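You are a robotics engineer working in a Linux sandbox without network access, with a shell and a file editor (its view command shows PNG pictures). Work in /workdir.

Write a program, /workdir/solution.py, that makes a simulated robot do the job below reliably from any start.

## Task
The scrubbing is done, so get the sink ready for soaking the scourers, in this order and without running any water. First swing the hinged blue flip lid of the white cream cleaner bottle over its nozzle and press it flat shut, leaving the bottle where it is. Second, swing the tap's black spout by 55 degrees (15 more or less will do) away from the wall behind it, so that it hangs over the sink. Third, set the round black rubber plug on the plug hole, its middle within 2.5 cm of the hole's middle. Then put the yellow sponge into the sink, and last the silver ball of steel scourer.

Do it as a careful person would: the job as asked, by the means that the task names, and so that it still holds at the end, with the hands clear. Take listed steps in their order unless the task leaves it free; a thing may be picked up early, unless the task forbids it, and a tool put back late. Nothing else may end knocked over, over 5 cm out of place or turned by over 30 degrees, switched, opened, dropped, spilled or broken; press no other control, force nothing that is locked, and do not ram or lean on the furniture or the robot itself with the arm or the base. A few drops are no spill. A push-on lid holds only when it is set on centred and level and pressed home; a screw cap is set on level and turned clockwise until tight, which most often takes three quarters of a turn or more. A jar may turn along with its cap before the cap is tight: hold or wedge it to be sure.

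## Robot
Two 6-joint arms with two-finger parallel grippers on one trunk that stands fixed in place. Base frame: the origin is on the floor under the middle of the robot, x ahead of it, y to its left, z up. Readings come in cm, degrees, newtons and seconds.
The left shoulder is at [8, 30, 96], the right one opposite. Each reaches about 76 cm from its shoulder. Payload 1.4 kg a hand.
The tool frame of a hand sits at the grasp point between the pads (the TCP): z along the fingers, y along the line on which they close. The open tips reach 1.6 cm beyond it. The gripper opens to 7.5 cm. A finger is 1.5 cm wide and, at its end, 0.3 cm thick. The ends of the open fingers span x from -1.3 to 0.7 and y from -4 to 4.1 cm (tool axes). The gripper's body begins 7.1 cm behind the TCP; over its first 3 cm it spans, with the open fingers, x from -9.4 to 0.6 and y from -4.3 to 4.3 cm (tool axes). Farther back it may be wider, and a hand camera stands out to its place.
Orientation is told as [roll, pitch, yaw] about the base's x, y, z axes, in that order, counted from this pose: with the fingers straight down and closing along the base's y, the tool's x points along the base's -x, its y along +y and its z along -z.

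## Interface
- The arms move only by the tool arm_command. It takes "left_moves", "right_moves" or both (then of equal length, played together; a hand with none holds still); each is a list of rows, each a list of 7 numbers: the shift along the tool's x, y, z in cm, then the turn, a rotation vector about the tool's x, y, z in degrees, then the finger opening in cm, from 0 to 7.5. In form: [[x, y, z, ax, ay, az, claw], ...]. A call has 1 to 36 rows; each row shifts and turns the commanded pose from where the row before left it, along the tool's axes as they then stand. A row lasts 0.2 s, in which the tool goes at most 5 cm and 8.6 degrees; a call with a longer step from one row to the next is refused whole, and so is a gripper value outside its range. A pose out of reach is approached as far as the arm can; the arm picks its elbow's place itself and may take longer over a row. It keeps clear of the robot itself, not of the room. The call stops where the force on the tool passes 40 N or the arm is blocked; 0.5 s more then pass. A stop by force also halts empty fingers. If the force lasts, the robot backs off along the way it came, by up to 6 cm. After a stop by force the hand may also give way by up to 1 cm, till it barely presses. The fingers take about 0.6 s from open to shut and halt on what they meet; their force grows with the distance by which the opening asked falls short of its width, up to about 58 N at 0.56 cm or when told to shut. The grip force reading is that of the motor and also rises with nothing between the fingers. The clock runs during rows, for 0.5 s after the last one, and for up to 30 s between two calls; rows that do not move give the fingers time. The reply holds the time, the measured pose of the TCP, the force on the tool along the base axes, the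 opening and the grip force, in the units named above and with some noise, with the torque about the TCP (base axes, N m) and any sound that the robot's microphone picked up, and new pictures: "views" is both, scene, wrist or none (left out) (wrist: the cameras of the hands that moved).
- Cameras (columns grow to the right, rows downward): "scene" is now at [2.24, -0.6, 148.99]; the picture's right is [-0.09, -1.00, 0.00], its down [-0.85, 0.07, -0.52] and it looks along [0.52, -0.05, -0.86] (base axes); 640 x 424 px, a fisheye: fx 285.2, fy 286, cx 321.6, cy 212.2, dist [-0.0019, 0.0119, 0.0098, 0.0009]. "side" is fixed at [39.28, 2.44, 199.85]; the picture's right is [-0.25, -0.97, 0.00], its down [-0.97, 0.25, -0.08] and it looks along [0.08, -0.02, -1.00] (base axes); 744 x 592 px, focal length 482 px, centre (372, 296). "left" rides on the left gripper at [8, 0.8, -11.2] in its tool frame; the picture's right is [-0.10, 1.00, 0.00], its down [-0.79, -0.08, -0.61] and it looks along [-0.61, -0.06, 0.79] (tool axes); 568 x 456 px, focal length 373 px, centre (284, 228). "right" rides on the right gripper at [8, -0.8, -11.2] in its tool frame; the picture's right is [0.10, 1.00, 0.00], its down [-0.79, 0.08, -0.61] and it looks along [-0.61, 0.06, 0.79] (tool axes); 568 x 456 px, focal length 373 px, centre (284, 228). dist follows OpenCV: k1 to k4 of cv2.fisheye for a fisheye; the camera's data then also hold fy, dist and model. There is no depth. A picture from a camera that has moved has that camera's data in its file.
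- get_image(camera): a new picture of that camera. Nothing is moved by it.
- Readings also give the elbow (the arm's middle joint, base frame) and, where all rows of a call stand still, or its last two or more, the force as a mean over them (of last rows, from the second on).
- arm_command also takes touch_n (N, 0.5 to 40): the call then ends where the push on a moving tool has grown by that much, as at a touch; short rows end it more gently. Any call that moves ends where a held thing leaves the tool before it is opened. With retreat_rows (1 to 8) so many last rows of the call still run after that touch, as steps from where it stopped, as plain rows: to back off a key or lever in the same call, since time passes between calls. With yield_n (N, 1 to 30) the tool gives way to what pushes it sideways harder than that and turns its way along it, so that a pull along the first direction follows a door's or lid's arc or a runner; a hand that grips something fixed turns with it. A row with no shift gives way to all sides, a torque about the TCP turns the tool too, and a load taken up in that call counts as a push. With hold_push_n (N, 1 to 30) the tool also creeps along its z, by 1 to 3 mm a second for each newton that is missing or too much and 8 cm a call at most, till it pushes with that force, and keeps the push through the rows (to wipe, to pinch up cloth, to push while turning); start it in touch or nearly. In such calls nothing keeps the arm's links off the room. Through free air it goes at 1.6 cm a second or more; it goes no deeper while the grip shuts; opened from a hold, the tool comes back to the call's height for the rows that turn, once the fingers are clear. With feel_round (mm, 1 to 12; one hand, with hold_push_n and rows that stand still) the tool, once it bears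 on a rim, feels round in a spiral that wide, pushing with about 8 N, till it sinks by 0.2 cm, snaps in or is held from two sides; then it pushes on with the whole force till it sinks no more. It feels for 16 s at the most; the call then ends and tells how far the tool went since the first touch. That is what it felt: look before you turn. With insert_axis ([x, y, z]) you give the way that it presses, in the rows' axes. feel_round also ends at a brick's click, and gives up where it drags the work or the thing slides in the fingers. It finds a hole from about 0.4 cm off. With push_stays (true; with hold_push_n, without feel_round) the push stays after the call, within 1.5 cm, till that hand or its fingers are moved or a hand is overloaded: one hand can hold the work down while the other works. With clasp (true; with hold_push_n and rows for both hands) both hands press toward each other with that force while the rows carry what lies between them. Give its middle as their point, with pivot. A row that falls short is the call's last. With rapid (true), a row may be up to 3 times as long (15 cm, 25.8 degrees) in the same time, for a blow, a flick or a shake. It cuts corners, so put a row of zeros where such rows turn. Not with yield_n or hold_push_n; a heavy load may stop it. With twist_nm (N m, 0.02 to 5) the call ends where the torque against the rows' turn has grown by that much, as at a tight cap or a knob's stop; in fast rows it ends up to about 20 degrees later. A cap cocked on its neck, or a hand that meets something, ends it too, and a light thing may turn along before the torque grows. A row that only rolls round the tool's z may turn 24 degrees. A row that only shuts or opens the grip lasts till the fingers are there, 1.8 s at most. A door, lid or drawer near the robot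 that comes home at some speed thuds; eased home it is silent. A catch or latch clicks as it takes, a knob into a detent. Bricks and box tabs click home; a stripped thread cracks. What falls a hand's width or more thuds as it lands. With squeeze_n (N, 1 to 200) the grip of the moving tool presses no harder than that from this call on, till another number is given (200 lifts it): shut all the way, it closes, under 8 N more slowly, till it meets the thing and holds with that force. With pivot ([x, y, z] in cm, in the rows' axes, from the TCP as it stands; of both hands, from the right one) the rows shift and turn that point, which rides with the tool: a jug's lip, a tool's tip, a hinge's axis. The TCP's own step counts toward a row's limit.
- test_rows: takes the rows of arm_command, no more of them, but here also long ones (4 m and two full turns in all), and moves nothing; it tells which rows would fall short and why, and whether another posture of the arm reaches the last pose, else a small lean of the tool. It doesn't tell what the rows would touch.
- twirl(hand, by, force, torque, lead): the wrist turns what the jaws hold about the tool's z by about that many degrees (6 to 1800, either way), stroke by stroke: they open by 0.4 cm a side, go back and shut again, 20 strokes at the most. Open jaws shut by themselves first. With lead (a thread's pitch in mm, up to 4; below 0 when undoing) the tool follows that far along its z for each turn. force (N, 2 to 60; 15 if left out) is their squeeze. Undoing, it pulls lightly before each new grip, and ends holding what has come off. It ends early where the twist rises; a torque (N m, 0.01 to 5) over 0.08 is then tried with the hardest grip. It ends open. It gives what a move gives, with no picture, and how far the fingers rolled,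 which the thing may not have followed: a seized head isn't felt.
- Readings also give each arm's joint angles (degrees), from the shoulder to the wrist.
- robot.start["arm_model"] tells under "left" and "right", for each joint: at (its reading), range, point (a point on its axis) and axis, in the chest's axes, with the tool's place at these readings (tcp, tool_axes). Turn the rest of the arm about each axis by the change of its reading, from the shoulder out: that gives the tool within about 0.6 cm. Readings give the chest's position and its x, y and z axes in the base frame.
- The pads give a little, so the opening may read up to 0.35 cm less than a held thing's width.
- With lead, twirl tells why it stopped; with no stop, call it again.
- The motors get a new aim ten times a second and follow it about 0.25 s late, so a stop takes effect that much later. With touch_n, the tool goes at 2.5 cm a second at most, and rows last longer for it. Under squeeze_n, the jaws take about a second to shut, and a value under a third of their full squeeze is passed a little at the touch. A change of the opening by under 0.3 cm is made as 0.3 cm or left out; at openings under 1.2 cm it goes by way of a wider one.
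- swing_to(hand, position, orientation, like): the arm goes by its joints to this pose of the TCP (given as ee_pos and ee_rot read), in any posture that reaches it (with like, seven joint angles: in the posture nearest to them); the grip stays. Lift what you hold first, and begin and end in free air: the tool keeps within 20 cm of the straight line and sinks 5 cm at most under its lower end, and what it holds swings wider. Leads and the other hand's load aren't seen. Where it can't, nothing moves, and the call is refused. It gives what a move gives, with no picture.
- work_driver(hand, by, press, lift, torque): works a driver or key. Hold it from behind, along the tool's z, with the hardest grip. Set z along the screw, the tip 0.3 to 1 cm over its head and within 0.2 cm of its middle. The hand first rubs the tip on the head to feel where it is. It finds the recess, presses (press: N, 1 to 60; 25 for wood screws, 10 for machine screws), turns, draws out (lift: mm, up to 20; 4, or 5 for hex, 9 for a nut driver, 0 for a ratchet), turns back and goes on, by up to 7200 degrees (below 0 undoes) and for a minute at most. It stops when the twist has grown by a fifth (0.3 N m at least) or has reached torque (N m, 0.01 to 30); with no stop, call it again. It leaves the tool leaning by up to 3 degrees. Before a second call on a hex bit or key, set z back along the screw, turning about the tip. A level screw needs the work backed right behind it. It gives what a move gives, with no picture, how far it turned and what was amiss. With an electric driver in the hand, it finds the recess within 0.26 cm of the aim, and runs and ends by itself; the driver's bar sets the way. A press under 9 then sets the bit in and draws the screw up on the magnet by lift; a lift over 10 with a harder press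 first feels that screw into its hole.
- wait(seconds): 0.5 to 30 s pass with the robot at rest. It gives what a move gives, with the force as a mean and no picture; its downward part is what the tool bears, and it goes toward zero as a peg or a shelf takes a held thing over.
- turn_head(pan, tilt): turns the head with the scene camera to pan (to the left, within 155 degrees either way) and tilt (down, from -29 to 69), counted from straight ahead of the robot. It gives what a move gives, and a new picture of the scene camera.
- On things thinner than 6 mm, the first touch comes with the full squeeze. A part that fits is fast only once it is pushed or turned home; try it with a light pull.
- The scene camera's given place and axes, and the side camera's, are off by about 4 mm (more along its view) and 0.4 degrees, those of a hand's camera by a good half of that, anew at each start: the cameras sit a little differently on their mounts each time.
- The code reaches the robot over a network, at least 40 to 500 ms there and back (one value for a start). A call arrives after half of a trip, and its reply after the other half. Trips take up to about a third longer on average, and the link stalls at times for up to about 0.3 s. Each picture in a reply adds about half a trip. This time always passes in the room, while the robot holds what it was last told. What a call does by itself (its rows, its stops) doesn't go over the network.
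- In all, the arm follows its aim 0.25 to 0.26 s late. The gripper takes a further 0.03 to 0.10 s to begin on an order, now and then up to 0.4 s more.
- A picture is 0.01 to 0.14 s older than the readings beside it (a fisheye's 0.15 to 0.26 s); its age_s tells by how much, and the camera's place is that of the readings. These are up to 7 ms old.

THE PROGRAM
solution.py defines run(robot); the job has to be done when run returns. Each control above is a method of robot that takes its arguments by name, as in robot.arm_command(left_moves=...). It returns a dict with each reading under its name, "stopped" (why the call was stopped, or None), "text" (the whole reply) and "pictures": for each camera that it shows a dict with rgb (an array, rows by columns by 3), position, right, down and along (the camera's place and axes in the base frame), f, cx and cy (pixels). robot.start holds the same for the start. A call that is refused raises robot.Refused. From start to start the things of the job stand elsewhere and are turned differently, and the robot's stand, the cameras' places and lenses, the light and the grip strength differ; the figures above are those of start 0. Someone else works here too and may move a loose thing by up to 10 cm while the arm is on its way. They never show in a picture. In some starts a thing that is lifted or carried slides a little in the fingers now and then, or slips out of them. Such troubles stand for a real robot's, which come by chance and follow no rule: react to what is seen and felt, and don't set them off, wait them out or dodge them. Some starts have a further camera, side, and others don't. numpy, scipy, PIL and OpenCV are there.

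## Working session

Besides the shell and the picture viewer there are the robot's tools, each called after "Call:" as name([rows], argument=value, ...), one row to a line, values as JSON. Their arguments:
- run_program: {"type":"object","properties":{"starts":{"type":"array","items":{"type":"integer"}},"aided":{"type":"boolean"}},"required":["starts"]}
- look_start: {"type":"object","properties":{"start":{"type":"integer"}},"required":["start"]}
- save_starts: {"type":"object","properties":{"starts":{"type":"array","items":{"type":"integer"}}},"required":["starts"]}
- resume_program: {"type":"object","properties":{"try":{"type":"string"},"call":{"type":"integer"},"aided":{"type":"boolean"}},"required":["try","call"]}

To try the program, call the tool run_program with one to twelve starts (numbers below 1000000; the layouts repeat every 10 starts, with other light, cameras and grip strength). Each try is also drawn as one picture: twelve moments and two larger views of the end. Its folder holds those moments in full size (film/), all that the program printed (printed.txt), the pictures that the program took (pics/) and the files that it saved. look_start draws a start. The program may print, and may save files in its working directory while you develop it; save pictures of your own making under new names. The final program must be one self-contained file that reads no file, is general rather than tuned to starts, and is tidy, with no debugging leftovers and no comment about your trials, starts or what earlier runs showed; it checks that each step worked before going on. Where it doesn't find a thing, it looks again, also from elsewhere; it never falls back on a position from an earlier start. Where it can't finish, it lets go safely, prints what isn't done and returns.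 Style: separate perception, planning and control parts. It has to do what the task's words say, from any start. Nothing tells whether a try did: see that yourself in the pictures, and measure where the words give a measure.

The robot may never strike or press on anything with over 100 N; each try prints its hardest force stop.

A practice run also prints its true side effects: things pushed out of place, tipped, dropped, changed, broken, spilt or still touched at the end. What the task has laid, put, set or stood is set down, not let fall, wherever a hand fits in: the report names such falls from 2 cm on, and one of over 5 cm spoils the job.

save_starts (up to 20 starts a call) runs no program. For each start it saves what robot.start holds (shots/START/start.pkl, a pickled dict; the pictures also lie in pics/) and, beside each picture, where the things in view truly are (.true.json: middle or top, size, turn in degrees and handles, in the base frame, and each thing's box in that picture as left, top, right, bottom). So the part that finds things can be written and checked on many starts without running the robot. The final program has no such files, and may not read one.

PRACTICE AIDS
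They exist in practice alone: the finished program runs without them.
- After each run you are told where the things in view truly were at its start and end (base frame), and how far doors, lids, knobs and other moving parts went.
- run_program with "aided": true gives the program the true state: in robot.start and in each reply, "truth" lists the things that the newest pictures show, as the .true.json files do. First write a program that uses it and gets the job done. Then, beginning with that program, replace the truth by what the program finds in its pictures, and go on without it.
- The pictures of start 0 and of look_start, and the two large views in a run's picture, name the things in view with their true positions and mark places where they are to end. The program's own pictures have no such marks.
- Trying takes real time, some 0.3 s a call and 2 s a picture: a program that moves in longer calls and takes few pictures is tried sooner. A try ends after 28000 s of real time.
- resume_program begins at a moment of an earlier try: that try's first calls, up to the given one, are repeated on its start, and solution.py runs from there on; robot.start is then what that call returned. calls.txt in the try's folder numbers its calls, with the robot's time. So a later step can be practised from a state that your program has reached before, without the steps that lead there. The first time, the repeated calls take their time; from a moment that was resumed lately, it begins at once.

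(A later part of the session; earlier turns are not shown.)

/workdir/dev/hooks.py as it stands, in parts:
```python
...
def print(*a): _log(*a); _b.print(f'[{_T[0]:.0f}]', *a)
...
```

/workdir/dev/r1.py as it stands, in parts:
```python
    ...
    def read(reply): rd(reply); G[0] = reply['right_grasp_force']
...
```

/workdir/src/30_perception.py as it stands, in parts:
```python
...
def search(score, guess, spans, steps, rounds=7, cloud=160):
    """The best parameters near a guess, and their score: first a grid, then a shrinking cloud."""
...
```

Call:
run_program(starts=[119,113,110,116,112])

```text
start 119: the program ran to its end; ended at 430 s after 158 calls; force stops 0; side effects: none; picture: runs/019_start119/film.png
truly, at the start (base frame, cm): cream cleaner flip lid middle [49.8, 26.5, 108.2], turned to 120.0 degrees (shut 0.0, open 150.0); tap spout middle [82.8, -12.4, 110.6], turned to 55.0 degrees (shut -100.0, open 60.0); sink plug middle [48.6, 9.3, 87.5], turned -105.0 degrees; plug hole top [61.5, -18.7, 71.8], turned -90.0 degrees; sponge middle [63.3, 13.6, 88.0]; sink top [63.8, -18.8, 72.4], turned -90.0 degrees; steel scourer middle [42.5, 14.5, 87.7]; oven knob middle [33.7, 42.5, 79.0], turned to 0.0 degrees (shut 0.0, open 240.0); pan support middle [50.5, 49.9, 86.2], turned -90.0 degrees; cream cleaner middle [46.5, 26.5, 96.3], turned -90.0 degrees; sponge cloth middle [63.1, 12.6, 86.5], its own corners [[57.5, 21.7, 86.2], [56.9, 3.8, 86.2], [57.7, 4.0, 86.6], [58.3, 21.8, 86.6]], 53% lying open; belly pot middle [76.0, 49.9, 92.7], turned -138.0 degrees; pan support middle [76.0, 49.9, 86.2], turned -90.0 degrees; pot lid middle [76.0, 49.9, 99.5], turned -90.0 degrees; pan support middle [50.5, 80.9, 86.2],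 turned -90.0 degrees; right sink cupboard door middle [37.3, -24.8, 46.4], turned to 0.0 degrees (shut 0.0, open 88.0)
truly, at the end (base frame, cm): cream cleaner flip lid middle [46.5, 26.5, 107.0], turned to -0.0 degrees (shut 0.0, open 150.0); tap spout middle [74.5, -6.8, 110.6], turned to 2.4 degrees (shut -100.0, open 60.0); sink plug middle [61.3, -18.8, 73.3], turned -101.0 degrees; plug hole top [61.5, -18.7, 71.8], turned -90.0 degrees; sponge middle [70.6, -10.0, 73.8]; sink top [63.8, -18.8, 72.4], turned -90.0 degrees; steel scourer middle [67.8, -27.2, 74.1]; cream cleaner middle [46.5, 26.5, 96.3], turned -90.0 degrees; oven knob middle [33.7, 42.5, 79.0], turned to 0.0 degrees (shut 0.0, open 240.0); small burner cap middle [50.5, 49.9, 86.4], turned -90.0 degrees; pan support middle [50.5, 49.9, 86.2], turned -90.0 degrees; back right ring knob middle [33.7, 66.5, 79.0], turned to 0.0 degrees (shut 0.0, open 160.0); front right ring knob middle [33.7, 74.0, 79.0], turned to 0.0 degrees (shut 0.0, open 160.0)
truly, parts that move: cream cleaner flip lid turns from 0 (shut) to 150 (open) degrees: 120 at the start, -0 to 120 on the way, -0 at the end; tap spout turns from -100 (shut) to 60 (open) degrees: 55 at the start, 2.4 to 55 on the way, 2.4 at the end; oven knob turns from 0 (shut) to 240 (open) degrees: 0 at the start, 0 to 0 on the way, 0 at the end; right sink cupboard door turns from 0 (shut) to 88 (open) degrees: 0 at the start, 0 to 0 on the way, 0 at the end; back right ring knob turns from 0 (shut) to 160 (open) degrees: 0 at the start, 0 to 0 on the way, 0 at the end; front right ring knob turns from 0 (shut) to 160 (open) degrees: 0 at the start, 0 to 0 on the way, 0 at the end; tap heat knob turns from 0 (shut) to 95 (open) degrees: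 -0 at the start, -0 to -0 on the way, -0 at the end; tap lever turns from 0 (shut) to 30 (open) degrees: 0 at the start, 0 to 0 on the way, 0 at the end
[212] Starting the step anew: the fingers have no firm hold of the sponge
[266] Starting the step anew: the sponge had to be brought nearer to the right hand
[304] Starting the step anew: the fingers have no firm hold of the sponge
[422] All done.

start 113: the program ran to its end; ended at 590 s after 260 calls; force stops 0; side effects: sponge cloth was pushed out of place; picture: runs/019_start113/film.png
truly, at the start (base frame, cm): cream cleaner flip lid middle [49.8, 16.5, 108.2], turned to 120.0 degrees (shut 0.0, open 150.0); tap spout middle [82.8, -22.4, 110.6], turned to 55.0 degrees (shut -100.0, open 60.0); sink plug middle [47.3, -2.0, 87.5], turned 106.0 degrees; plug hole top [61.5, -28.8, 71.8], turned -90.0 degrees; sponge middle [63.3, 3.6, 88.0]; sink top [63.8, -28.8, 72.4], turned -90.0 degrees; steel scourer middle [42.5, 4.5, 87.7]; oven knob middle [33.7, 32.5, 79.0], turned to 0.0 degrees (shut 0.0, open 240.0); pan support middle [50.5, 39.9, 86.2], turned -90.0 degrees; cream cleaner middle [46.5, 16.5, 96.3], turned -90.0 degrees; back right ring knob middle [33.7, 56.5, 79.0], turned to 0.0 degrees (shut 0.0, open 160.0); sponge cloth middle [63.1, 2.6, 86.5], its own corners [[57.5, 11.7, 86.2], [56.9, -6.2, 86.2], [57.7, -6.0, 86.6], [58.3, 11.8, 86.6]], 53% lying open; pan support middle [76.0, 39.9, 86.2], turned -90.0 degrees; belly pot middle [76.0, 39.9, 92.7], turned -138.0 degrees; pot lid middle [76.0, 39.9, 99.5], turned -90.0 degrees; right sink cupboard door middle [37.3, -34.8, 46.4], turned to 0.0 degrees (shut 0.0, open 88.0)
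truly, at the end (base frame, cm): cream cleaner flip lid middle [46.5, 16.5, 107.0], turned to -0.0 degrees (shut 0.0, open 150.0); tap spout middle [74.5, -16.7, 110.6], turned to 1.9 degrees (shut -100.0, open 60.0); plug hole top [61.5, -28.8, 71.8], turned -90.0 degrees; sponge middle [69.8, -21.0, 74.2]; sink top [63.8, -28.8, 72.4], turned -90.0 degrees; steel scourer middle [68.7, -38.7, 74.1]; small burner cap middle [50.5, 39.9, 86.4], turned -90.0 degrees; pan support middle [50.5, 39.9, 86.2], turned -90.0 degrees; oven knob middle [33.7, 32.5, 79.0], turned to 0.0 degrees (shut 0.0, open 240.0); cream cleaner middle [46.5, 16.5, 96.3], turned -90.0 degrees; back right ring knob middle [33.7, 56.5, 79.0], turned to 0.0 degrees (shut 0.0, open 160.0); front right ring knob middle [33.7, 64.0, 79.0], turned to 0.0 degrees (shut 0.0, open 160.0); large burner cap middle [50.5, 70.9, 86.4], turned -90.0 degrees; pan support middle [50.5, 70.9, 86.2], turned -90.0 degrees; front left ring knob middle [33.7, 71.5, 79.0], turned to 0.0 degrees (shut 0.0, open 160.0); sponge cloth middle [62.1, -26.1, 74.3], its own corners [[52.4, -19.6, 72.7], [59.6, -31.8, 80.5], [60.0, -27.5, 77.1], [59.5, -19.3, 73.8]], 42% lying open
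truly, parts that move: cream cleaner flip lid turns from 0 (shut) to 150 (open) degrees: 120 at the start, -0 to 120 on the way, -0 at the end; tap spout turns from -100 (shut) to 60 (open) degrees: 55 at the start, 1.9 to 55 on the way, 1.9 at the end; oven knob turns from 0 (shut) to 240 (open) degrees: 0 at the start, 0 to 0 on the way, 0 at the end; back right ring knob turns from 0 (shut) to 160 (open) degrees: 0 at the start, 0 to 0 on the way, 0 at the end; right sink cupboard door turns from 0 (shut) to 88 (open) degrees: 0 at the start, 0 to 0 on the way, 0 at the end; tap lever turns from 0 (shut) to 30 (open) degrees: 0 at the start, 0 to 0 on the way, 0 at the end; tap heat knob turns from 0 (shut) to 95 (open) degrees: -0 at the start, -0 to -0 on the way, -0 at the end; front right ring knob turns from 0 (shut) to 160 (open) degrees: 0 at the start, 0 to 0 on the way, 0 at the end
[195] Starting the step anew: the fingers have no firm hold of the sponge
[281] Starting the step anew: the fingers have no firm hold of the scourer
[372] Starting the step anew: the hand's camera doesn't show the plug where it was
[404] Starting the step anew: the plug is out of reach
[435] Starting the step anew: the plug is out of reach
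[465] Starting the step anew: the plug is out of reach
[497] Starting the step anew: the plug is out of reach
[527] Starting the step anew: the plug is out of reach
[557] Starting the step anew: the plug is out of reach
[584] Starting the step anew: the plug is no longer where it was
[590] Not done: set the plug on the plug hole; put the sponge into the sink; put the steel scourer into the sink

start 110: the program ran to its end; ended at 302 s after 117 calls; force stops 0; side effects: none; picture: runs/019_start110/film.png
truly, at the start (base frame, cm): cream cleaner flip lid middle [44.8, 21.5, 108.2], turned to 120.0 degrees (shut 0.0, open 150.0); tap spout middle [77.8, -17.4, 110.6], turned to 55.0 degrees (shut -100.0, open 60.0); sink plug middle [40.7, 0.8, 87.5], turned -100.0 degrees; plug hole top [56.5, -23.7, 71.8], turned -90.0 degrees; sponge middle [58.3, 8.6, 88.0]; sink top [58.8, -23.8, 72.4], turned -90.0 degrees; steel scourer middle [37.5, 9.5, 87.7]; cream cleaner middle [41.5, 21.5, 96.3], turned -90.0 degrees; small burner cap middle [45.5, 44.9, 86.4], turned -90.0 degrees; pan support middle [45.5, 44.9, 86.2], turned -90.0 degrees; sponge cloth middle [58.1, 7.6, 86.5], its own corners [[52.5, 16.7, 86.2], [51.9, -1.2, 86.2], [52.7, -1.0, 86.6], [53.3, 16.8, 86.6]], 53% lying open; oven knob middle [28.7, 37.5, 79.0], turned to 0.0 degrees (shut 0.0, open 240.0); pan support middle [71.0, 44.9, 86.2], turned -90.0 degrees; belly pot middle [71.0, 44.9, 92.7], turned -138.0 degrees; pot lid middle [71.0, 44.9, 99.5], turned -90.0 degrees; back right ring knob middle [28.7, 61.5, 79.0], turned to 0.0 degrees (shut 0.0, open 160.0)
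truly, at the end (base frame, cm): cream cleaner flip lid middle [41.5, 21.5, 107.0], turned to -0.0 degrees (shut 0.0, open 150.0); tap spout middle [69.3, -11.5, 110.6], turned to 0.5 degrees (shut -100.0, open 60.0); sink plug middle [56.2, -23.6, 73.7], turned -100.0 degrees; plug hole top [56.5, -23.7, 71.8], turned -90.0 degrees; sponge middle [68.4, -16.3, 74.0]; sink top [58.8, -23.8, 72.4], turned -90.0 degrees; steel scourer middle [63.0, -31.7, 74.1]; small burner cap middle [45.5, 44.9, 86.4], turned -90.0 degrees; pan support middle [45.5, 44.9, 86.2], turned -90.0 degrees; cream cleaner middle [41.5, 21.5, 96.3], turned -90.0 degrees; oven knob middle [28.7, 37.5, 79.0], turned to 0.0 degrees (shut 0.0, open 240.0); front right ring knob middle [28.7, 69.0, 79.0], turned to 0.0 degrees (shut 0.0, open 160.0); pot lid middle [71.0, 44.9, 99.5], turned -90.0 degrees; belly pot middle [71.0, 44.9, 92.7], turned -138.0 degrees; pan support middle [45.5, 75.9, 86.2], turned -90.0 degrees; pan support middle [71.0, 44.9, 86.2], turned -90.0 degrees
truly, parts that move: cream cleaner flip lid turns from 0 (shut) to 150 (open) degrees: 120 at the start, -0 to 120 on the way, -0 at the end; tap spout turns from -100 (shut) to 60 (open) degrees: 55 at the start, 0.5 to 55 on the way, 0.5 at the end; oven knob turns from 0 (shut) to 240 (open) degrees: 0 at the start, 0 to 0 on the way, 0 at the end; back right ring knob turns from 0 (shut) to 160 (open) degrees: 0 at the start, 0 to 0 on the way, 0 at the end; front right ring knob turns from 0 (shut) to 160 (open) degrees: 0 at the start, 0 to 0 on the way, 0 at the end; tap lever turns from 0 (shut) to 30 (open) degrees: 0 at the start, 0 to 0 on the way, 0 at the end; tap heat knob turns from 0 (shut) to 95 (open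) degrees: -0 at the start, -0 to -0 on the way, -0 at the end; hand soap pump slides from 0 (shut) to 11 (open) mm: -0 at the start, -0 to -0 on the way, -0 at the end
[129] Starting the step anew: the hand's camera doesn't show the plug where it was
[296] All done.

start 116: the program ran to its end; ended at 529 s after 196 calls; force stops 0; side effects: none; picture: runs/019_start116/film.png
truly, at the start (base frame, cm): cream cleaner flip lid middle [45.2, 25.9, 108.2], turned to 120.0 degrees (shut 0.0, open 150.0); tap spout middle [77.8, -12.4, 110.6], turned to 55.0 degrees (shut -100.0, open 60.0); sink plug middle [47.2, 17.8, 87.5], turned -99.0 degrees; plug hole top [56.5, -18.7, 71.8], turned -90.0 degrees; sponge middle [58.3, 13.6, 88.0]; sink top [58.8, -18.8, 72.4], turned -90.0 degrees; steel scourer middle [37.5, 14.5, 87.7]; small burner cap middle [45.5, 49.9, 86.4], turned -90.0 degrees; pan support middle [45.5, 49.9, 86.2], turned -90.0 degrees; oven knob middle [28.7, 42.5, 79.0], turned to 0.0 degrees (shut 0.0, open 240.0); cream cleaner middle [42.0, 26.7, 96.3], turned -104.0 degrees; pan support middle [71.0, 49.9, 86.2], turned -90.0 degrees; belly pot middle [71.0, 49.9, 92.7], turned -138.0 degrees; sponge cloth middle [58.1, 12.6, 86.5], its own corners [[52.5, 21.7, 86.2], [51.9, 3.8, 86.2], [52.7, 4.0, 86.6], [53.3, 21.8, 86.6]], 53% lying open; pot lid middle [71.0, 49.9, 99.5], turned -90.0 degrees; hand soap bottle middle [79.9, -32.6, 92.1], turned -90.0 degrees
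truly, at the end (base frame, cm): cream cleaner flip lid middle [42.0, 26.7, 107.0], turned to -0.0 degrees (shut 0.0, open 150.0); tap spout middle [69.5, -6.7, 110.6], turned to 1.8 degrees (shut -100.0, open 60.0); sink plug middle [56.1, -19.0, 73.7], turned -115.0 degrees; plug hole top [56.5, -18.7, 71.8], turned -90.0 degrees; sponge middle [69.0, -15.2, 74.4]; sink top [58.8, -18.8, 72.4], turned -90.0 degrees; steel scourer middle [61.0, -27.3, 74.1]; cream cleaner middle [42.0, 26.7, 96.3], turned -103.0 degrees; small burner cap middle [45.5, 49.9, 86.4], turned -90.0 degrees; pan support middle [45.5, 49.9, 86.2], turned -90.0 degrees; oven knob middle [28.7, 42.5, 79.0], turned to 0.0 degrees (shut 0.0, open 240.0); back right ring knob middle [28.7, 66.5, 79.0], turned to 0.0 degrees (shut 0.0, open 160.0); pot lid middle [71.0, 49.9, 99.5], turned -90.0 degrees; front right ring knob middle [28.7, 74.0, 79.0], turned to 0.0 degrees (shut 0.0, open 160.0); belly pot middle [71.0, 49.9, 92.7], turned -138.0 degrees
truly, parts that move: cream cleaner flip lid turns from 0 (shut) to 150 (open) degrees: 120 at the start, -0 to 120 on the way, -0 at the end; tap spout turns from -100 (shut) to 60 (open) degrees: 55 at the start, 1.7 to 55 on the way, 1.8 at the end; oven knob turns from 0 (shut) to 240 (open) degrees: 0 at the start, 0 to 0 on the way, 0 at the end; hand soap pump slides from 0 (shut) to 11 (open) mm: -0 at the start, -0 to -0 on the way, -0 at the end; right sink cupboard door turns from 0 (shut) to 88 (open) degrees: 0 at the start, 0 to 0 on the way, 0 at the end; back right ring knob turns from 0 (shut) to 160 (open) degrees: 0 at the start, 0 to 0 on the way, 0 at the end; front right ring knob turns from 0 (shut) to 160 (open) degrees: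 0 at the start, 0 to 0 on the way, 0 at the end; tap heat knob turns from 0 (shut) to 95 (open) degrees: -0 at the start, -0 to -0 on the way, -0 at the end
[139] Starting the step anew: the fingers have no firm hold of the plug
[168] Starting the step anew: the fingers have no firm hold of the plug
[197] Starting the step anew: the fingers have no firm hold of the plug
[232] Starting the step anew: stopped in row 8 (right hand): the held thing left the tool; the commanded pose is now the measured one
[325] Starting the step anew: the fingers have no firm hold of the sponge
[362] Starting the step anew: the fingers have no firm hold of the sponge
[399] Starting the step anew: the fingers have no firm hold of the sponge
[520] All done.

start 112: the program ran to its end; ended at 450 s after 169 calls; force stops 0; side effects: none; picture: runs/019_start112/film.png
truly, at the start (base frame, cm): cream cleaner flip lid middle [49.8, 21.5, 108.2], turned to 120.0 degrees (shut 0.0, open 150.0); tap spout middle [82.8, -17.4, 110.6], turned to 55.0 degrees (shut -100.0, open 60.0); sink plug middle [44.0, 1.4, 87.5], turned -80.0 degrees; plug hole top [61.5, -23.7, 71.8], turned -90.0 degrees; sponge middle [63.3, 8.6, 88.0]; sink top [63.8, -23.8, 72.4], turned -90.0 degrees; steel scourer middle [42.5, 9.5, 87.7]; oven knob middle [33.7, 37.5, 79.0], turned to 0.0 degrees (shut 0.0, open 240.0); cream cleaner middle [46.5, 21.5, 96.3], turned -90.0 degrees; pan support middle [50.5, 44.9, 86.2], turned -90.0 degrees; back right ring knob middle [33.7, 61.5, 79.0], turned to 0.0 degrees (shut 0.0, open 160.0); sponge cloth middle [63.1, 7.6, 86.5], its own corners [[57.5, 16.7, 86.2], [56.9, -1.2, 86.2], [57.7, -1.0, 86.6], [58.3, 16.8, 86.6]], 53% lying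 open; right sink cupboard door middle [37.3, -29.8, 46.4], turned to 0.0 degrees (shut 0.0, open 88.0)
truly, at the end (base frame, cm): cream cleaner flip lid middle [46.5, 21.5, 107.0], turned to -0.0 degrees (shut 0.0, open 150.0); tap spout middle [74.3, -11.4, 110.6], turned to -0.0 degrees (shut -100.0, open 60.0); sink plug middle [61.3, -23.7, 73.4], turned -82.0 degrees; plug hole top [61.5, -23.7, 71.8], turned -90.0 degrees; sponge middle [64.9, 8.6, 88.0]; sink top [63.8, -23.8, 72.4], turned -90.0 degrees; steel scourer middle [42.5, 9.5, 87.7]; cream cleaner middle [46.5, 21.5, 96.3], turned -90.0 degrees; small burner cap middle [50.5, 44.9, 86.4], turned -90.0 degrees; pan support middle [50.5, 44.9, 86.2], turned -90.0 degrees; oven knob middle [33.7, 37.5, 79.0], turned to 0.0 degrees (shut 0.0, open 240.0); back right ring knob middle [33.7, 61.5, 79.0], turned to 0.0 degrees (shut 0.0, open 160.0); front right ring knob middle [33.7, 69.0, 79.0], turned to 0.0 degrees (shut 0.0, open 160.0); pan support middle [50.5, 75.9, 86.2], turned -90.0 degrees
truly, parts that move: cream cleaner flip lid turns from 0 (shut) to 150 (open) degrees: 120 at the start, -0 to 120 on the way, -0 at the end; tap spout turns from -100 (shut) to 60 (open) degrees: 55 at the start, -0.1 to 55 on the way, -0 at the end; oven knob turns from 0 (shut) to 240 (open) degrees: 0 at the start, 0 to 0 on the way, 0 at the end; back right ring knob turns from 0 (shut) to 160 (open) degrees: 0 at the start, 0 to 0 on the way, 0 at the end; right sink cupboard door turns from 0 (shut) to 88 (open) degrees: 0 at the start, 0 to 0 on the way, 0 at the end; front right ring knob turns from 0 (shut) to 160 (open) degrees: 0 at the start, 0 to 0 on the way, 0 at the end; tap heat knob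 turns from 0 (shut) to 95 (open) degrees: -0 at the start, -0 to -0 on the way, -0 at the end; tap lever turns from 0 (shut) to 30 (open) degrees: 0 at the start, 0 to 0 on the way, 0 at the end
[187] Starting the step anew: the fingers have no firm hold of the sponge
[221] Starting the step anew: the fingers have no firm hold of the sponge
[258] Starting the step anew: the fingers have no firm hold of the sponge
[290] Starting the step anew: the fingers have no firm hold of the sponge
[325] Starting the step anew: the fingers have no firm hold of the sponge
[364] Starting the step anew: stopped in row 8 (right hand): the held thing left the tool; the commanded pose is now the measured one
[404] Starting the step anew: the fingers have no firm hold of the sponge
[441] Starting the step anew: the fingers have no firm hold of the sponge
[450] Not done: put the sponge into the sink; put the steel scourer into the sink
```

```bash
cd /workdir && cat > dev/g1.py <<'E'
import re,glob,sys
for f in sorted(glob.glob(f'/workdir/runs/{sys.argv[1]}/log.txt')):
    L=[re.sub(' +',' ',l).replace('[ ','[').replace(' ]',']') for l in open(f).read().split('\n')]
    for i,l in enumerate(L[:-2]):
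        if re.search('fit_(%s)'%sys.argv[2],l) and re.search(r'grip (\d\d|[3-9])',L[i+1]):
            gaps=[]
            for m in L[i+1:i+9]:
                if 'Starting' in m or 'plan_place' in m: gaps.append('FAIL' if 'Starting' in m else 'ok'); break
                g=re.search(r'gap (\S+) grip (\S+)',m); gaps.append(g[1]+'/'+g[2] if g else m.split('->')[1].split()[0])
            p=re.search(r'\] (\w)\w+ (\[.*?\]) short (\[.*?\])',L[i-1]); p2=re.search(r'short (\[.*?\])',L[i+1]); 
            prev=[x for x in L[i-4:i] if 'fit_' in x][-1]
            print(f[23:26],l.split()[0],l.split()[1][4:],p[1],p[2],p[3],'used',prev.split('-> ')[1].split(' q=')[0],'now',l.split('-> ')[1].split(' q=')[0],'closed',p2[1],*gaps)
E
python dev/g1.py '019*' 'sponge|plug|scourer'
```

```text
110 [150] plug r [34.16 -1.07 88.83 46.6 30.1] [0.12 0.1 0.12] used [34.49 -0.75 85.75] yaw 0 now [34.71 -0.31 85.45] yaw 0 closed [-0.07 -0.12 0.05] 1.77/22.2 1.77/22.5 1.77/22.7 ok
110 [205] sponge r [56.33 4.44 88.75 30.73 42.2] [-0.11 0.19 -0.31] used [58.65 8.34 86.1] yaw 1 now [59.28 8.61 86.13] yaw -0 closed [-0.35 0.07 -0.73] 1.67/8.7 1.67/7.7 0.2/11.8 True ok
110 [262] scourer r [37.56 8.66 87.85 52.44 36.2] [0.02 0.06 -0.21] used [37.76 8.95 85.14] yaw 0 now [37.99 9.18 85.21] yaw 0 closed [-0.09 -0.01 -0.19] 4.25/6.5 4.25/6.2 3.94/6.7 ok
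112 [130] plug r [44.19 1.05 89.31 38.3 33.] [-0.15 0.12 -0.17] used [44.28 1.36 85.94] yaw 0 now [44.61 1.43 85.7] yaw 0 closed [-0.19 0.08 -0.13] 1.77/24.5 1.77/24.3 1.77/24.6 ok
112 [178] sponge r [60.91 4.93 88.88 30.25 50.8] [-0.04 0.16 -0.21] used [63.36 8.76 86.33] yaw 0 now [63.7 8.55 86.4] yaw -0 closed [-0.94 -0.14 -1.25] 0.17/23.4 0.15/21.9 FAIL
112 [212] sponge r [58.55 8.57 89.05 20.26 51.] [-0.21 0.19 -0.19] used [62.09 11.21 86.36] yaw -24 now [62.54 11.15 86.39] yaw -23 closed [-0.82 -0.23 -0.88] 0.35/11.9 0.2/28.4 FAIL
112 [248] sponge r [59.87 9.4 89.12 22.08 54.1] [-0.14 0.11 -0.27] used [63.29 12.23 86.34] yaw -19 now [64.07 12.44 86.32] yaw -19 closed [-0.57 -0.17 -1.] 0.28/12.2 0.28/12.2 FAIL
112 [282] sponge r [60.83 4.54 88.93 26.14 51.] [-0.11 0.12 -0.28] used [63.41 8.18 86.36] yaw -3 now [63.74 7.84 86.4] yaw -6 closed [-0.74 -0.23 -1.25] 0.03/50.3 FAIL
112 [317] sponge r [60.14 8.67 89.46 26.6 51.2] [-0.16 0.2 -0.25] used [63.96 10.69 86.06] yaw 161 F now [62.85 11.48 86.66] yaw 179 F closed [-0.49 -0.04 -0.76] 0.1/28.6 FAIL
112 [351] sponge r [61.83 5.1 88.87 29.27 51.2] [0.1 0.12 -0.2] used [64.36 8.92 86.38] yaw 2 now [64.63 8.48 86.43] yaw -2 closed [-0.5 -0.02 -0.68] 1.65/8.9 1.65/8.5 0.0/4.5 0.0/4.5 False FAIL
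112 [394] sponge r [62.76 4.74 88.98 38.46 54.1] [0.12 -0.19 -0.25] used [64.88 8.51 86.37] yaw 8 now [65.38 8.95 86.37] yaw 7 closed [-0.44 -0.55 -1.05] 0.33/9.9 0.33/9.8 FAIL
112 [431] sponge r [65.69 2.82 88.9 39.15 57.3] [0. -0.17 -0.32] used [67.64 6.63 86.39] yaw 8 now [68.38 7.34 86.39] yaw 8 closed [-0.61 -0.47 -1.21] 0.38/12.8 0.38/12.5 FAIL
113 [137] plug r [47.45 -0.62 90.38 49.3 32.9] [-0.09 -0.05 -0.13] used [47.56 -0.44 87.05] yaw 0 now [47.23 -0.61 87.08] yaw 0 closed [-0.08 -0.06 -0.11] 1.72/21.8 1.72/21.2 1.72/21.6 ok
113 [187] sponge r [61.39 1.19 91.18 42.7 48.2] [-0.25 0.01 -0.33] used [63.39 4.47 88.69] yaw -175 now [63.56 4.8 88.55] yaw -171 closed [-0.46 -0.41 -0.61] 0.0/31.8 FAIL
113 [222] sponge r [58.61 -7.51 88.62 44.6 41.3] [1.29 0.8 1.99] used [61.66 -2.63 88.46] yaw 11 now [61.56 -2.66 88.44] yaw 11 closed [0.54 0.55 1.68] 1.52/8.6 1.52/8.6 1.41/11.6 True ok
113 [274] scourer r [39.1 3.21 88.69 44.76 33.8] [2.92 2.55 0.8] used [42.23 5.97 86.99] yaw 0 now [42.3 5.88 86.86] yaw 0 closed [1.75 0.68 0.75] 0.0/8.8 FAIL
113 [305] scourer r [42.08 8.16 88.89 59.68 40.31] [1.49 1.27 1.85] used [43.72 9.69 88.24] yaw 0 now [43.33 9.62 88.87] yaw 0 closed [1.37 0.49 1.8] 3.56/6.1 3.56/6.3 3.26/6.8 ok
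116 [135] plug r [46.99 18.84 90.34 63.97 51.2] [0.17 -0.12 -0.26] used [47.29 18.99 86.88] yaw 0 now [47.25 18.62 86.9] yaw 0 closed [-0.08 -0.37 -0.45] 0.0/17.8 FAIL
116 [164] plug r [46.94 18.78 90.51 63.89 51.4] [0.02 -0.11 -0.4] used [47.09 18.94 86.91] yaw 0 now [47.11 18.77 86.88] yaw 0 closed [-0.13 -0.24 -0.59] 0.0/5.5 FAIL
116 [222] plug r [46.4 19.03 90.16 64.24 51.] [0.24 -0.11 -0.1] used [46.77 19.19 86.86] yaw 0 now [46.72 18.99 86.9] yaw 0 closed [0.15 -0.15 -0.04] 1.55/22.7 1.55/22.6 0.0/5.8 0.0/5.7 FAIL
116 [258] plug r [45.51 18.83 90.36 64.5 47.9] [0.2 0.19 -0.28] used [45.84 19.29 86.88] yaw 0 now [45.83 19.03 86.92] yaw 0 closed [0.05 0.01 -0.2] 1.57/23.5 1.57/23.8 1.57/23.1 ok
116 [315] sponge r [55.62 10.35 89.67 31.36 51.1] [0.03 0.3 -0.27] used [58. 14.42 87.28] yaw 3 now [58.53 14.36 87.18] yaw 2 closed [-0.56 -0.05 -1.15] 0.26/21.1 0.24/21.3 FAIL
116 [354] sponge r [53.06 12.76 90.48 36.22 48.3] [0.1 0.14 -0.36] used [55.49 16.69 87.21] yaw 3 now [55.95 16.64 87.28] yaw 5 closed [-0.3 -0.03 -0.54] 0.0/27.7 FAIL
116 [390] sponge r [55.7 6.28 89.73 57.78 51.3] [0.27 0.03 -0.29] used [56.71 10.69 87.39] yaw 25 now [56.81 10.71 87.36] yaw 27 closed [-0.45 -0.31 -1.06] 0.0/48.0 FAIL
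116 [428] sponge r [51.41 8.82 89.55 36.83 42.1] [0.12 0.22 -0.22] used [53.46 13.02 87.23] yaw 9 now [54.02 12.9 87.1] yaw 9 closed [-0.3 0.04 -0.75] 1.6/8.7 1.6/9.0 0.12/11.5 True ok
116 [486] scourer r [37.17 15.52 88.69 54.32 36.1] [-0.09 0.23 -0.15] used [37.25 15.99 86.04] yaw 0 now [37.25 15.69 86.22] yaw 0 closed [-0.19 0.2 -0.25] 4.2/6.0 4.2/6.8 3.92/6.2 ok
119 [145] plug r [48.94 8.76 88.76 42.05 32.8] [0.08 -0. -0.18] used [49.24 8.96 85.38] yaw 0 now [49.24 9.12 85.4] yaw 0 closed [0.01 -0.02 0.07] 1.77/21.9 1.77/22.1 1.77/21.9 ok
119 [239] sponge l [61.18 15.89 88.55 15.64 36.4] [0.1 0.19 -0.16] used [65.31 14.36 85.92] yaw 27 now [66.44 14.57 85.92] yaw 29 closed [0.05 0.04 0.04] 1.27/8.4 1.27/8.8 1.09/9.7 True ok
119 [293] sponge r [54.56 4.77 87.69 47.87 39.1] [-0.01 0.15 -0.17] used [56.47 8.95 84.41] yaw 8 now [56.47 9.38 84.59] yaw 11 closed [-0.54 -0.26 -1.03] 0.82/7.7 0.34/18.0 0.34/18.0 FAIL
119 [330] sponge r [54.73 6.26 87.12 40.44 38.8] [0.2 0.24 -0.23] used [57.33 10.27 84.8] yaw 1 now [57.42 10.55 84.73] yaw 4 closed [0.01 0.02 -0.26] 2.02/9.3 2.02/9.0 2.01/9.6 True ok
119 [385] scourer r [42.6 13.72 87.52 51.26 35.8] [0.19 0.04 -0.17] used [42.98 14. 84.85] yaw 0 now [42.89 13.73 84.91] yaw 0 closed [0.15 -0.06 -0.2] 4.06/6.8 4.06/6.4 4.06/6.5 ok
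```

```bash
cd /workdir && ls && wc -l src/* && cat src/00_head.py src/10_geometry.py
```

```text
build.sh
dev
pics
runs
shots
solution.py
src
src_v1
start0
tmp
   25 src/00_head.py
  128 src/10_geometry.py
  136 src/20_shapes.py
  476 src/30_perception.py
  141 src/40_planning.py
  230 src/45_plans.py
  170 src/50_control.py
  329 src/60_job.py
 1635 total
"""Gets a sink ready for soaking the scourers.

In this order: shut the cleaner's flip lid, swing the spout over the sink, set the plug on the
plug hole, lay the sponge in the sink, lay the steel scourer in the sink.

The head camera tells roughly where the things are. Before each touch the hand's own camera fits
a model of known size to the thing, which tells where it is relative to the fingers.

Units are cm and degrees, in the base frame. A hand pose is [x, y, z, yaw, tilt]: the fingers point
`tilt` degrees up from straight down, toward the heading `yaw`, and always close horizontally.

Parts: geometry, shapes, perception, planning, control, the job.
"""
from contextlib import suppress
from copy import copy
from dataclasses import dataclass, field, replace
from functools import partial
from itertools import dropwhile, product

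import cv2
import numpy as np
from scipy.ndimage import map_coordinates
from scipy.sparse.csgraph import dijkstra
from scipy.spatial.transform import Rotation


# ======================================================================================
# Geometry
# ======================================================================================

UP = np.array([0.0, 0.0, 1.0])
FINGERS_DOWN = np.diag([-1.0, 1.0, -1.0])


def wrap(degrees):
    return (degrees + 180.0) % 360.0 - 180.0


def heading(degrees):
    """The horizontal unit vector(s) of a heading."""
    a = np.radians(degrees)
    return np.stack([np.cos(a), np.sin(a), np.zeros_like(a)], axis=-1)


def bearing(vector):
    """The heading of a vector."""
    return np.degrees(np.arctan2(vector[..., 1], vector[..., 0]))


def apart(a, b):
    """The horizontal distance of two points."""
    return float(np.hypot(a[0] - b[0], a[1] - b[1]))


def turn_z(degrees):
    return Rotation.from_euler("z", degrees, degrees=True).as_matrix()


def circle(radius, z=0.0, count=32):
    return radius * heading(np.arange(count) * 360.0 / count) + z * UP


def pose_at(point, yaw, tilt):
    return np.array([*point, yaw, tilt], dtype=float)


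def shifted(pose, shift):
    return pose + np.array([*shift, 0.0, 0.0])


def tool_axes(poses):
    """The tool's x, y and z axes, as columns, for one pose or many."""
    ahead, left = heading(poses[..., 3]), heading(poses[..., 3] + 90.0)
    tilt = np.radians(poses[..., 4:5])
    x = -np.cos(tilt) * ahead - np.sin(tilt) * UP
    z = np.sin(tilt) * ahead - np.cos(tilt) * UP
    return np.stack([x, left, z], axis=-1)


def backed_off(pose, back, up=0.0):
    """A pose drawn back along its fingers and raised."""
    return shifted(pose, up * UP - back * tool_axes(pose)[:, 2])


def pose_gap(a, b):
    """The length of the way between poses; two degrees of turn count as a centimetre."""
    d = b - a
    return np.maximum(np.linalg.norm(d[..., :3], axis=-1), np.linalg.norm(d[..., 3:], axis=-1) / 2)


class Camera:
    """One picture and the model of the camera that took it."""

    def __init__(self, picture):
        self.rgb = np.asarray(picture["rgb"], dtype=np.float32)
        self.position = np.array(picture["position"], dtype=float)
        self.axes = np.array([picture["right"], picture["down"], picture["along"]], dtype=float)
        self.focal = np.array([picture["f"], picture.get("fy", picture["f"])], dtype=float)
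        self.centre = np.array([picture["cx"], picture["cy"]], dtype=float)
        self.fisheye = np.array(picture["dist"]) if picture.get("model") == "fisheye" else None
        self.shape = self.rgb.shape[:2]
        self.hidden = np.zeros(self.shape, dtype=bool)

    def shrunk(self, factor):
        """The same view in a smaller picture."""
        small = copy(self)
        small.rgb = cv2.resize(self.rgb, None, fx=factor, fy=factor, interpolation=cv2.INTER_AREA)
        small.hidden = cv2.resize(np.float32(self.hidden), None, fx=factor, fy=factor) > 0
        small.shape, small.focal = small.hidden.shape, self.focal * factor
        small.centre = (self.centre + 0.5) * factor - 0.5
        return small

    def _bend(self, angle):
        return angle * np.polyval([*self.fisheye[::-1], 1.0], angle ** 2)

    def project(self, points):
        local = (points - self.position) @ self.axes.T
        if self.fisheye is None:
            scale = 1.0 / np.maximum(local[..., 2], 0.5)
        else:
            radius = np.maximum(np.linalg.norm(local[..., :2], axis=-1), 1e-9)
            scale = self._bend(np.arctan2(radius, local[..., 2])) / radius
        return self.centre + self.focal * local[..., :2] * scale[..., None]

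    def rays(self, pixels):
        flat = (np.asarray(pixels, dtype=float) - self.centre) / self.focal
        radius = np.maximum(np.linalg.norm(flat, axis=-1, keepdims=True), 1e-9)
        if self.fisheye is None:
            angle = np.arctan(radius)
        else:
            angles = np.linspace(0.0, 1.6, 400)
            angle = np.interp(radius, self._bend(angles), angles)
        return np.concatenate([flat / radius * np.sin(angle), np.cos(angle)], axis=-1) @ self.axes

    def on_level(self, pixels, z):
        """Where the rays through these pixels meet a horizontal plane."""
        rays = self.rays(pixels)
        return self.position + rays * (z - self.position[2]) / np.minimum(rays[..., 2:], -1e-3)

    def pixels_per_cm(self, point):
        return self.focal[0] / np.linalg.norm(point - self.position)

    def sees(self, pixels):
        """Which pixels lie in the picture and clear of the robot's own hand."""
        column, row = np.moveaxis(np.round(pixels).astype(int), -1, 0)
        height, width = self.shape
        inside = (column > 1) & (column < width - 2) & (row > 1) & (row < height - 2)
        return inside & ~self.hidden[np.clip(row, 0, height - 1), np.clip(column, 0, width - 1)]


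def sample(image, pixels):
    return map_coordinates(image, [pixels[..., 1], pixels[..., 0]], order=1, mode="nearest")
```

```bash
cd /workdir && cat src/50_control.py
```

```text
# ======================================================================================
# Control
# ======================================================================================

HEAD_POSES = [(-3, 50), (12, 55), (-22, 55)]        # pan, tilt
JOINT_LAG = np.array([[-0.25, -0.75, -0.5, -0.45],  # degrees by which the first four joints trail,
                      [0.25, 0.55, 0.5, 0.45]])     # going backward and going forward
EMPTY_GAP = 0.1                                     # shut fingers with nothing between them read less


class Mishap(Exception):
    """A step didn't go as planned; the message tells what was seen or felt."""


class Hand:
    """One arm: turns poses into rows, and follows the readings.

    Friction keeps each soft joint behind its aim, so the aim leads the goal, joint by joint.
    """

    def __init__(self, robot, side):
        self.robot, self.side = robot, side
        self.arm = ArmModel(robot.start["arm_model"][side], np.array(robot.start["chest position"]), side)
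        self._read(robot.start)
        self._aim_at_readings()
        self.opening = min(self.gap, FULL_OPENING)
        self.camera_shift = np.zeros(3)
        self.clicked = False
        self.load = None

    def _read(self, reply):
        rotation = Rotation.from_euler("xyz", reply[f"{self.side}_ee_rot"], degrees=True)
        self.axes = rotation.as_matrix() @ FINGERS_DOWN
        yaw = wrap(bearing(self.axes[:, 1]) - 90.0)
        tilt = np.degrees(np.arctan2(self.axes[:, 2] @ heading(yaw), -self.axes[2, 2]))
        self.pose = pose_at(reply[f"{self.side}_ee_pos"], yaw, tilt)
        self.gap = reply[f"{self.side}_finger_gap"]

    def _aim_at_readings(self):
        self.goal, self.lead = self.pose.copy(), np.zeros(4)
        self.aim = (self.pose[:3].copy(), self.axes.copy())

    def _row_to(self, pose):
        """The row that takes the goal on to a pose."""
        angles, points, axes, _ = self.arm.chain(np.array([self.goal, pose]))
        self.lead = np.clip(self.lead + 8.0 * (angles[1] - angles[0])[:4], *JOINT_LAG)
        turns = np.radians(self.lead)[:, None] * axes[1]
        aim = (pose[:3] + np.cross(turns, pose[:3] - points[1]).sum(axis=0),
               Rotation.from_rotvec(turns.sum(axis=0)).as_matrix() @ tool_axes(pose))
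        shift = (aim[0] - self.aim[0]) @ self.aim[1]
        turn = Rotation.from_matrix(self.aim[1].T @ aim[1]).as_rotvec(degrees=True)
        self.goal, self.aim = pose, aim
        return [float(v) for v in (*shift, *turn, self.opening)]

    def _play(self, poses, **options):
        """Sends one row for each pose; gives the reason if the robot stopped early."""
        for first in range(0, len(poses), 36):
            before = self.goal, self.lead, self.aim
            rows = [self._row_to(pose) for pose in poses[first:first + 36]]
            try:
                reply = self.robot.arm_command(**{f"{self.side}_moves": rows}, **options)
            except self.robot.Refused as refusal:
                self.goal, self.lead, self.aim = before
                return str(refusal)
            self._read(reply)
            self.clicked |= "click" in reply["text"]
            if reply["stopped"] or "out of reach" in reply["text"]:
                self._aim_at_readings()
            if reply["stopped"]:
                return reply["stopped"]
        return None

    @property
    def shortfall(self):
        """From where the hand is to where it should be."""
        return self.goal[:3] - self.pose[:3]

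    def holds_load(self):
        """The fingers' gap tells; but they can shut all the way on the soft sponge and still hold it."""
        if self.load is None:
            return False
        return self.gap > EMPTY_GAP or self.load.name == "sponge" and shows_sponge_at(self.look(), self.pose[:3])

    def follow(self, way, step=2.5):
        """Moves through poses, gently at both ends, by at most `step` cm a row."""
        corners = np.array([self.goal, *way])
        done = np.concatenate([[0.0], np.cumsum(pose_gap(corners[:-1], corners[1:]) + 1e-6)])
        count = int(np.ceil(done[-1] / step)) + (2 if done[-1] > step else 0)
        pace = np.minimum(np.minimum(np.arange(1, count + 1), np.arange(count, 0, -1)), 2.5)
        marks = np.cumsum(pace) / pace.sum() * done[-1]
        poses = np.stack([np.interp(marks, done, column) for column in corners.T], axis=-1)
        for _ in range(5):
            stopped = self._play(poses)
            if not stopped:
                return
            if "held thing" not in stopped or not self._still_holding():
                break
            poses = poses[np.argmin(pose_gap(poses, self.pose)):]
        raise Mishap(stopped)

    def _still_holding(self):
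        """A thing that only shifts in the fingers can also stop a move."""
        self._read(self.robot.wait(seconds=1.5))
        return self.holds_load()

    def move_by(self, shift, step=1.0):
        self.follow([shifted(self.goal, shift)], step)

    def slide_in(self, run_up, pose):
        """Comes to a pose from a run-up; where the fingers scrape along, it comes again a little higher."""
        self.follow([run_up, pose], 0.7)
        if self.shortfall[2] < -0.4:
            rise = (0.4 - self.shortfall[2]) * UP
            self.follow([shifted(pose, rise + UP), shifted(run_up, rise), shifted(pose, rise)], 0.7)

    def lower(self, depth):
        """Goes straight down by so much, or till the hand is held up by what lies beneath it."""
        for _ in range(int(np.ceil(depth))):
            if self.shortfall[2] < -0.8:
                break
            self.move_by(-depth / np.ceil(depth) * UP, 0.5)

    def set_fingers(self, opening, squeeze=200):
        """Opens or shuts the fingers where the hand stands, and waits till they are at rest."""
        self.opening = float(opening)
        for _ in range(4):
            gap, stopped = self.gap, self._play([self.goal] * 3, squeeze_n=squeeze)
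            if not stopped and min(abs(self.gap - gap), abs(self.gap - opening)) < 0.15:
                break

    def look(self):
        """A picture of the hand's camera."""
        camera = Camera(self.robot.get_image(camera=self.side)["pictures"][self.side])
        camera.position += self.axes @ self.camera_shift
        camera.hidden = finger_mask(camera, self.pose, self.gap)
        return camera

    def calibrate(self):
        """Finds where the camera sits on the hand, from the open fingers in its picture."""
        self.set_fingers(FULL_OPENING)
        shift = fit_fingers(self.look(), self.pose, self.gap)
        if shift is not None:
            self.camera_shift += shift
        return shift is not None


class Overview:
    """The cameras that see the whole sink: the head's, and the room's where there is one."""

    def __init__(self, robot, hands):
        self.robot, self.hands, self.head_pose = robot, hands, None

    def _take(self, name):
        camera = Camera(self.robot.get_image(camera=name)["pictures"][name])
        for hand in self.hands:
            camera.hidden |= sphere_mask(camera, *hand.arm.cover(hand.pose, hand.gap, ()))
        return camera

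    def views(self):
        """Pictures, one by one, each from another place or direction."""
        for pan, tilt in HEAD_POSES:
            if self.head_pose != (pan, tilt):
                self.robot.turn_head(pan=pan, tilt=tilt)
                self.robot.wait(seconds=0.5)
                self.head_pose = (pan, tilt)
            yield self._take("scene")
        if "side" in self.robot.start["pictures"]:
            yield self._take("side")
```

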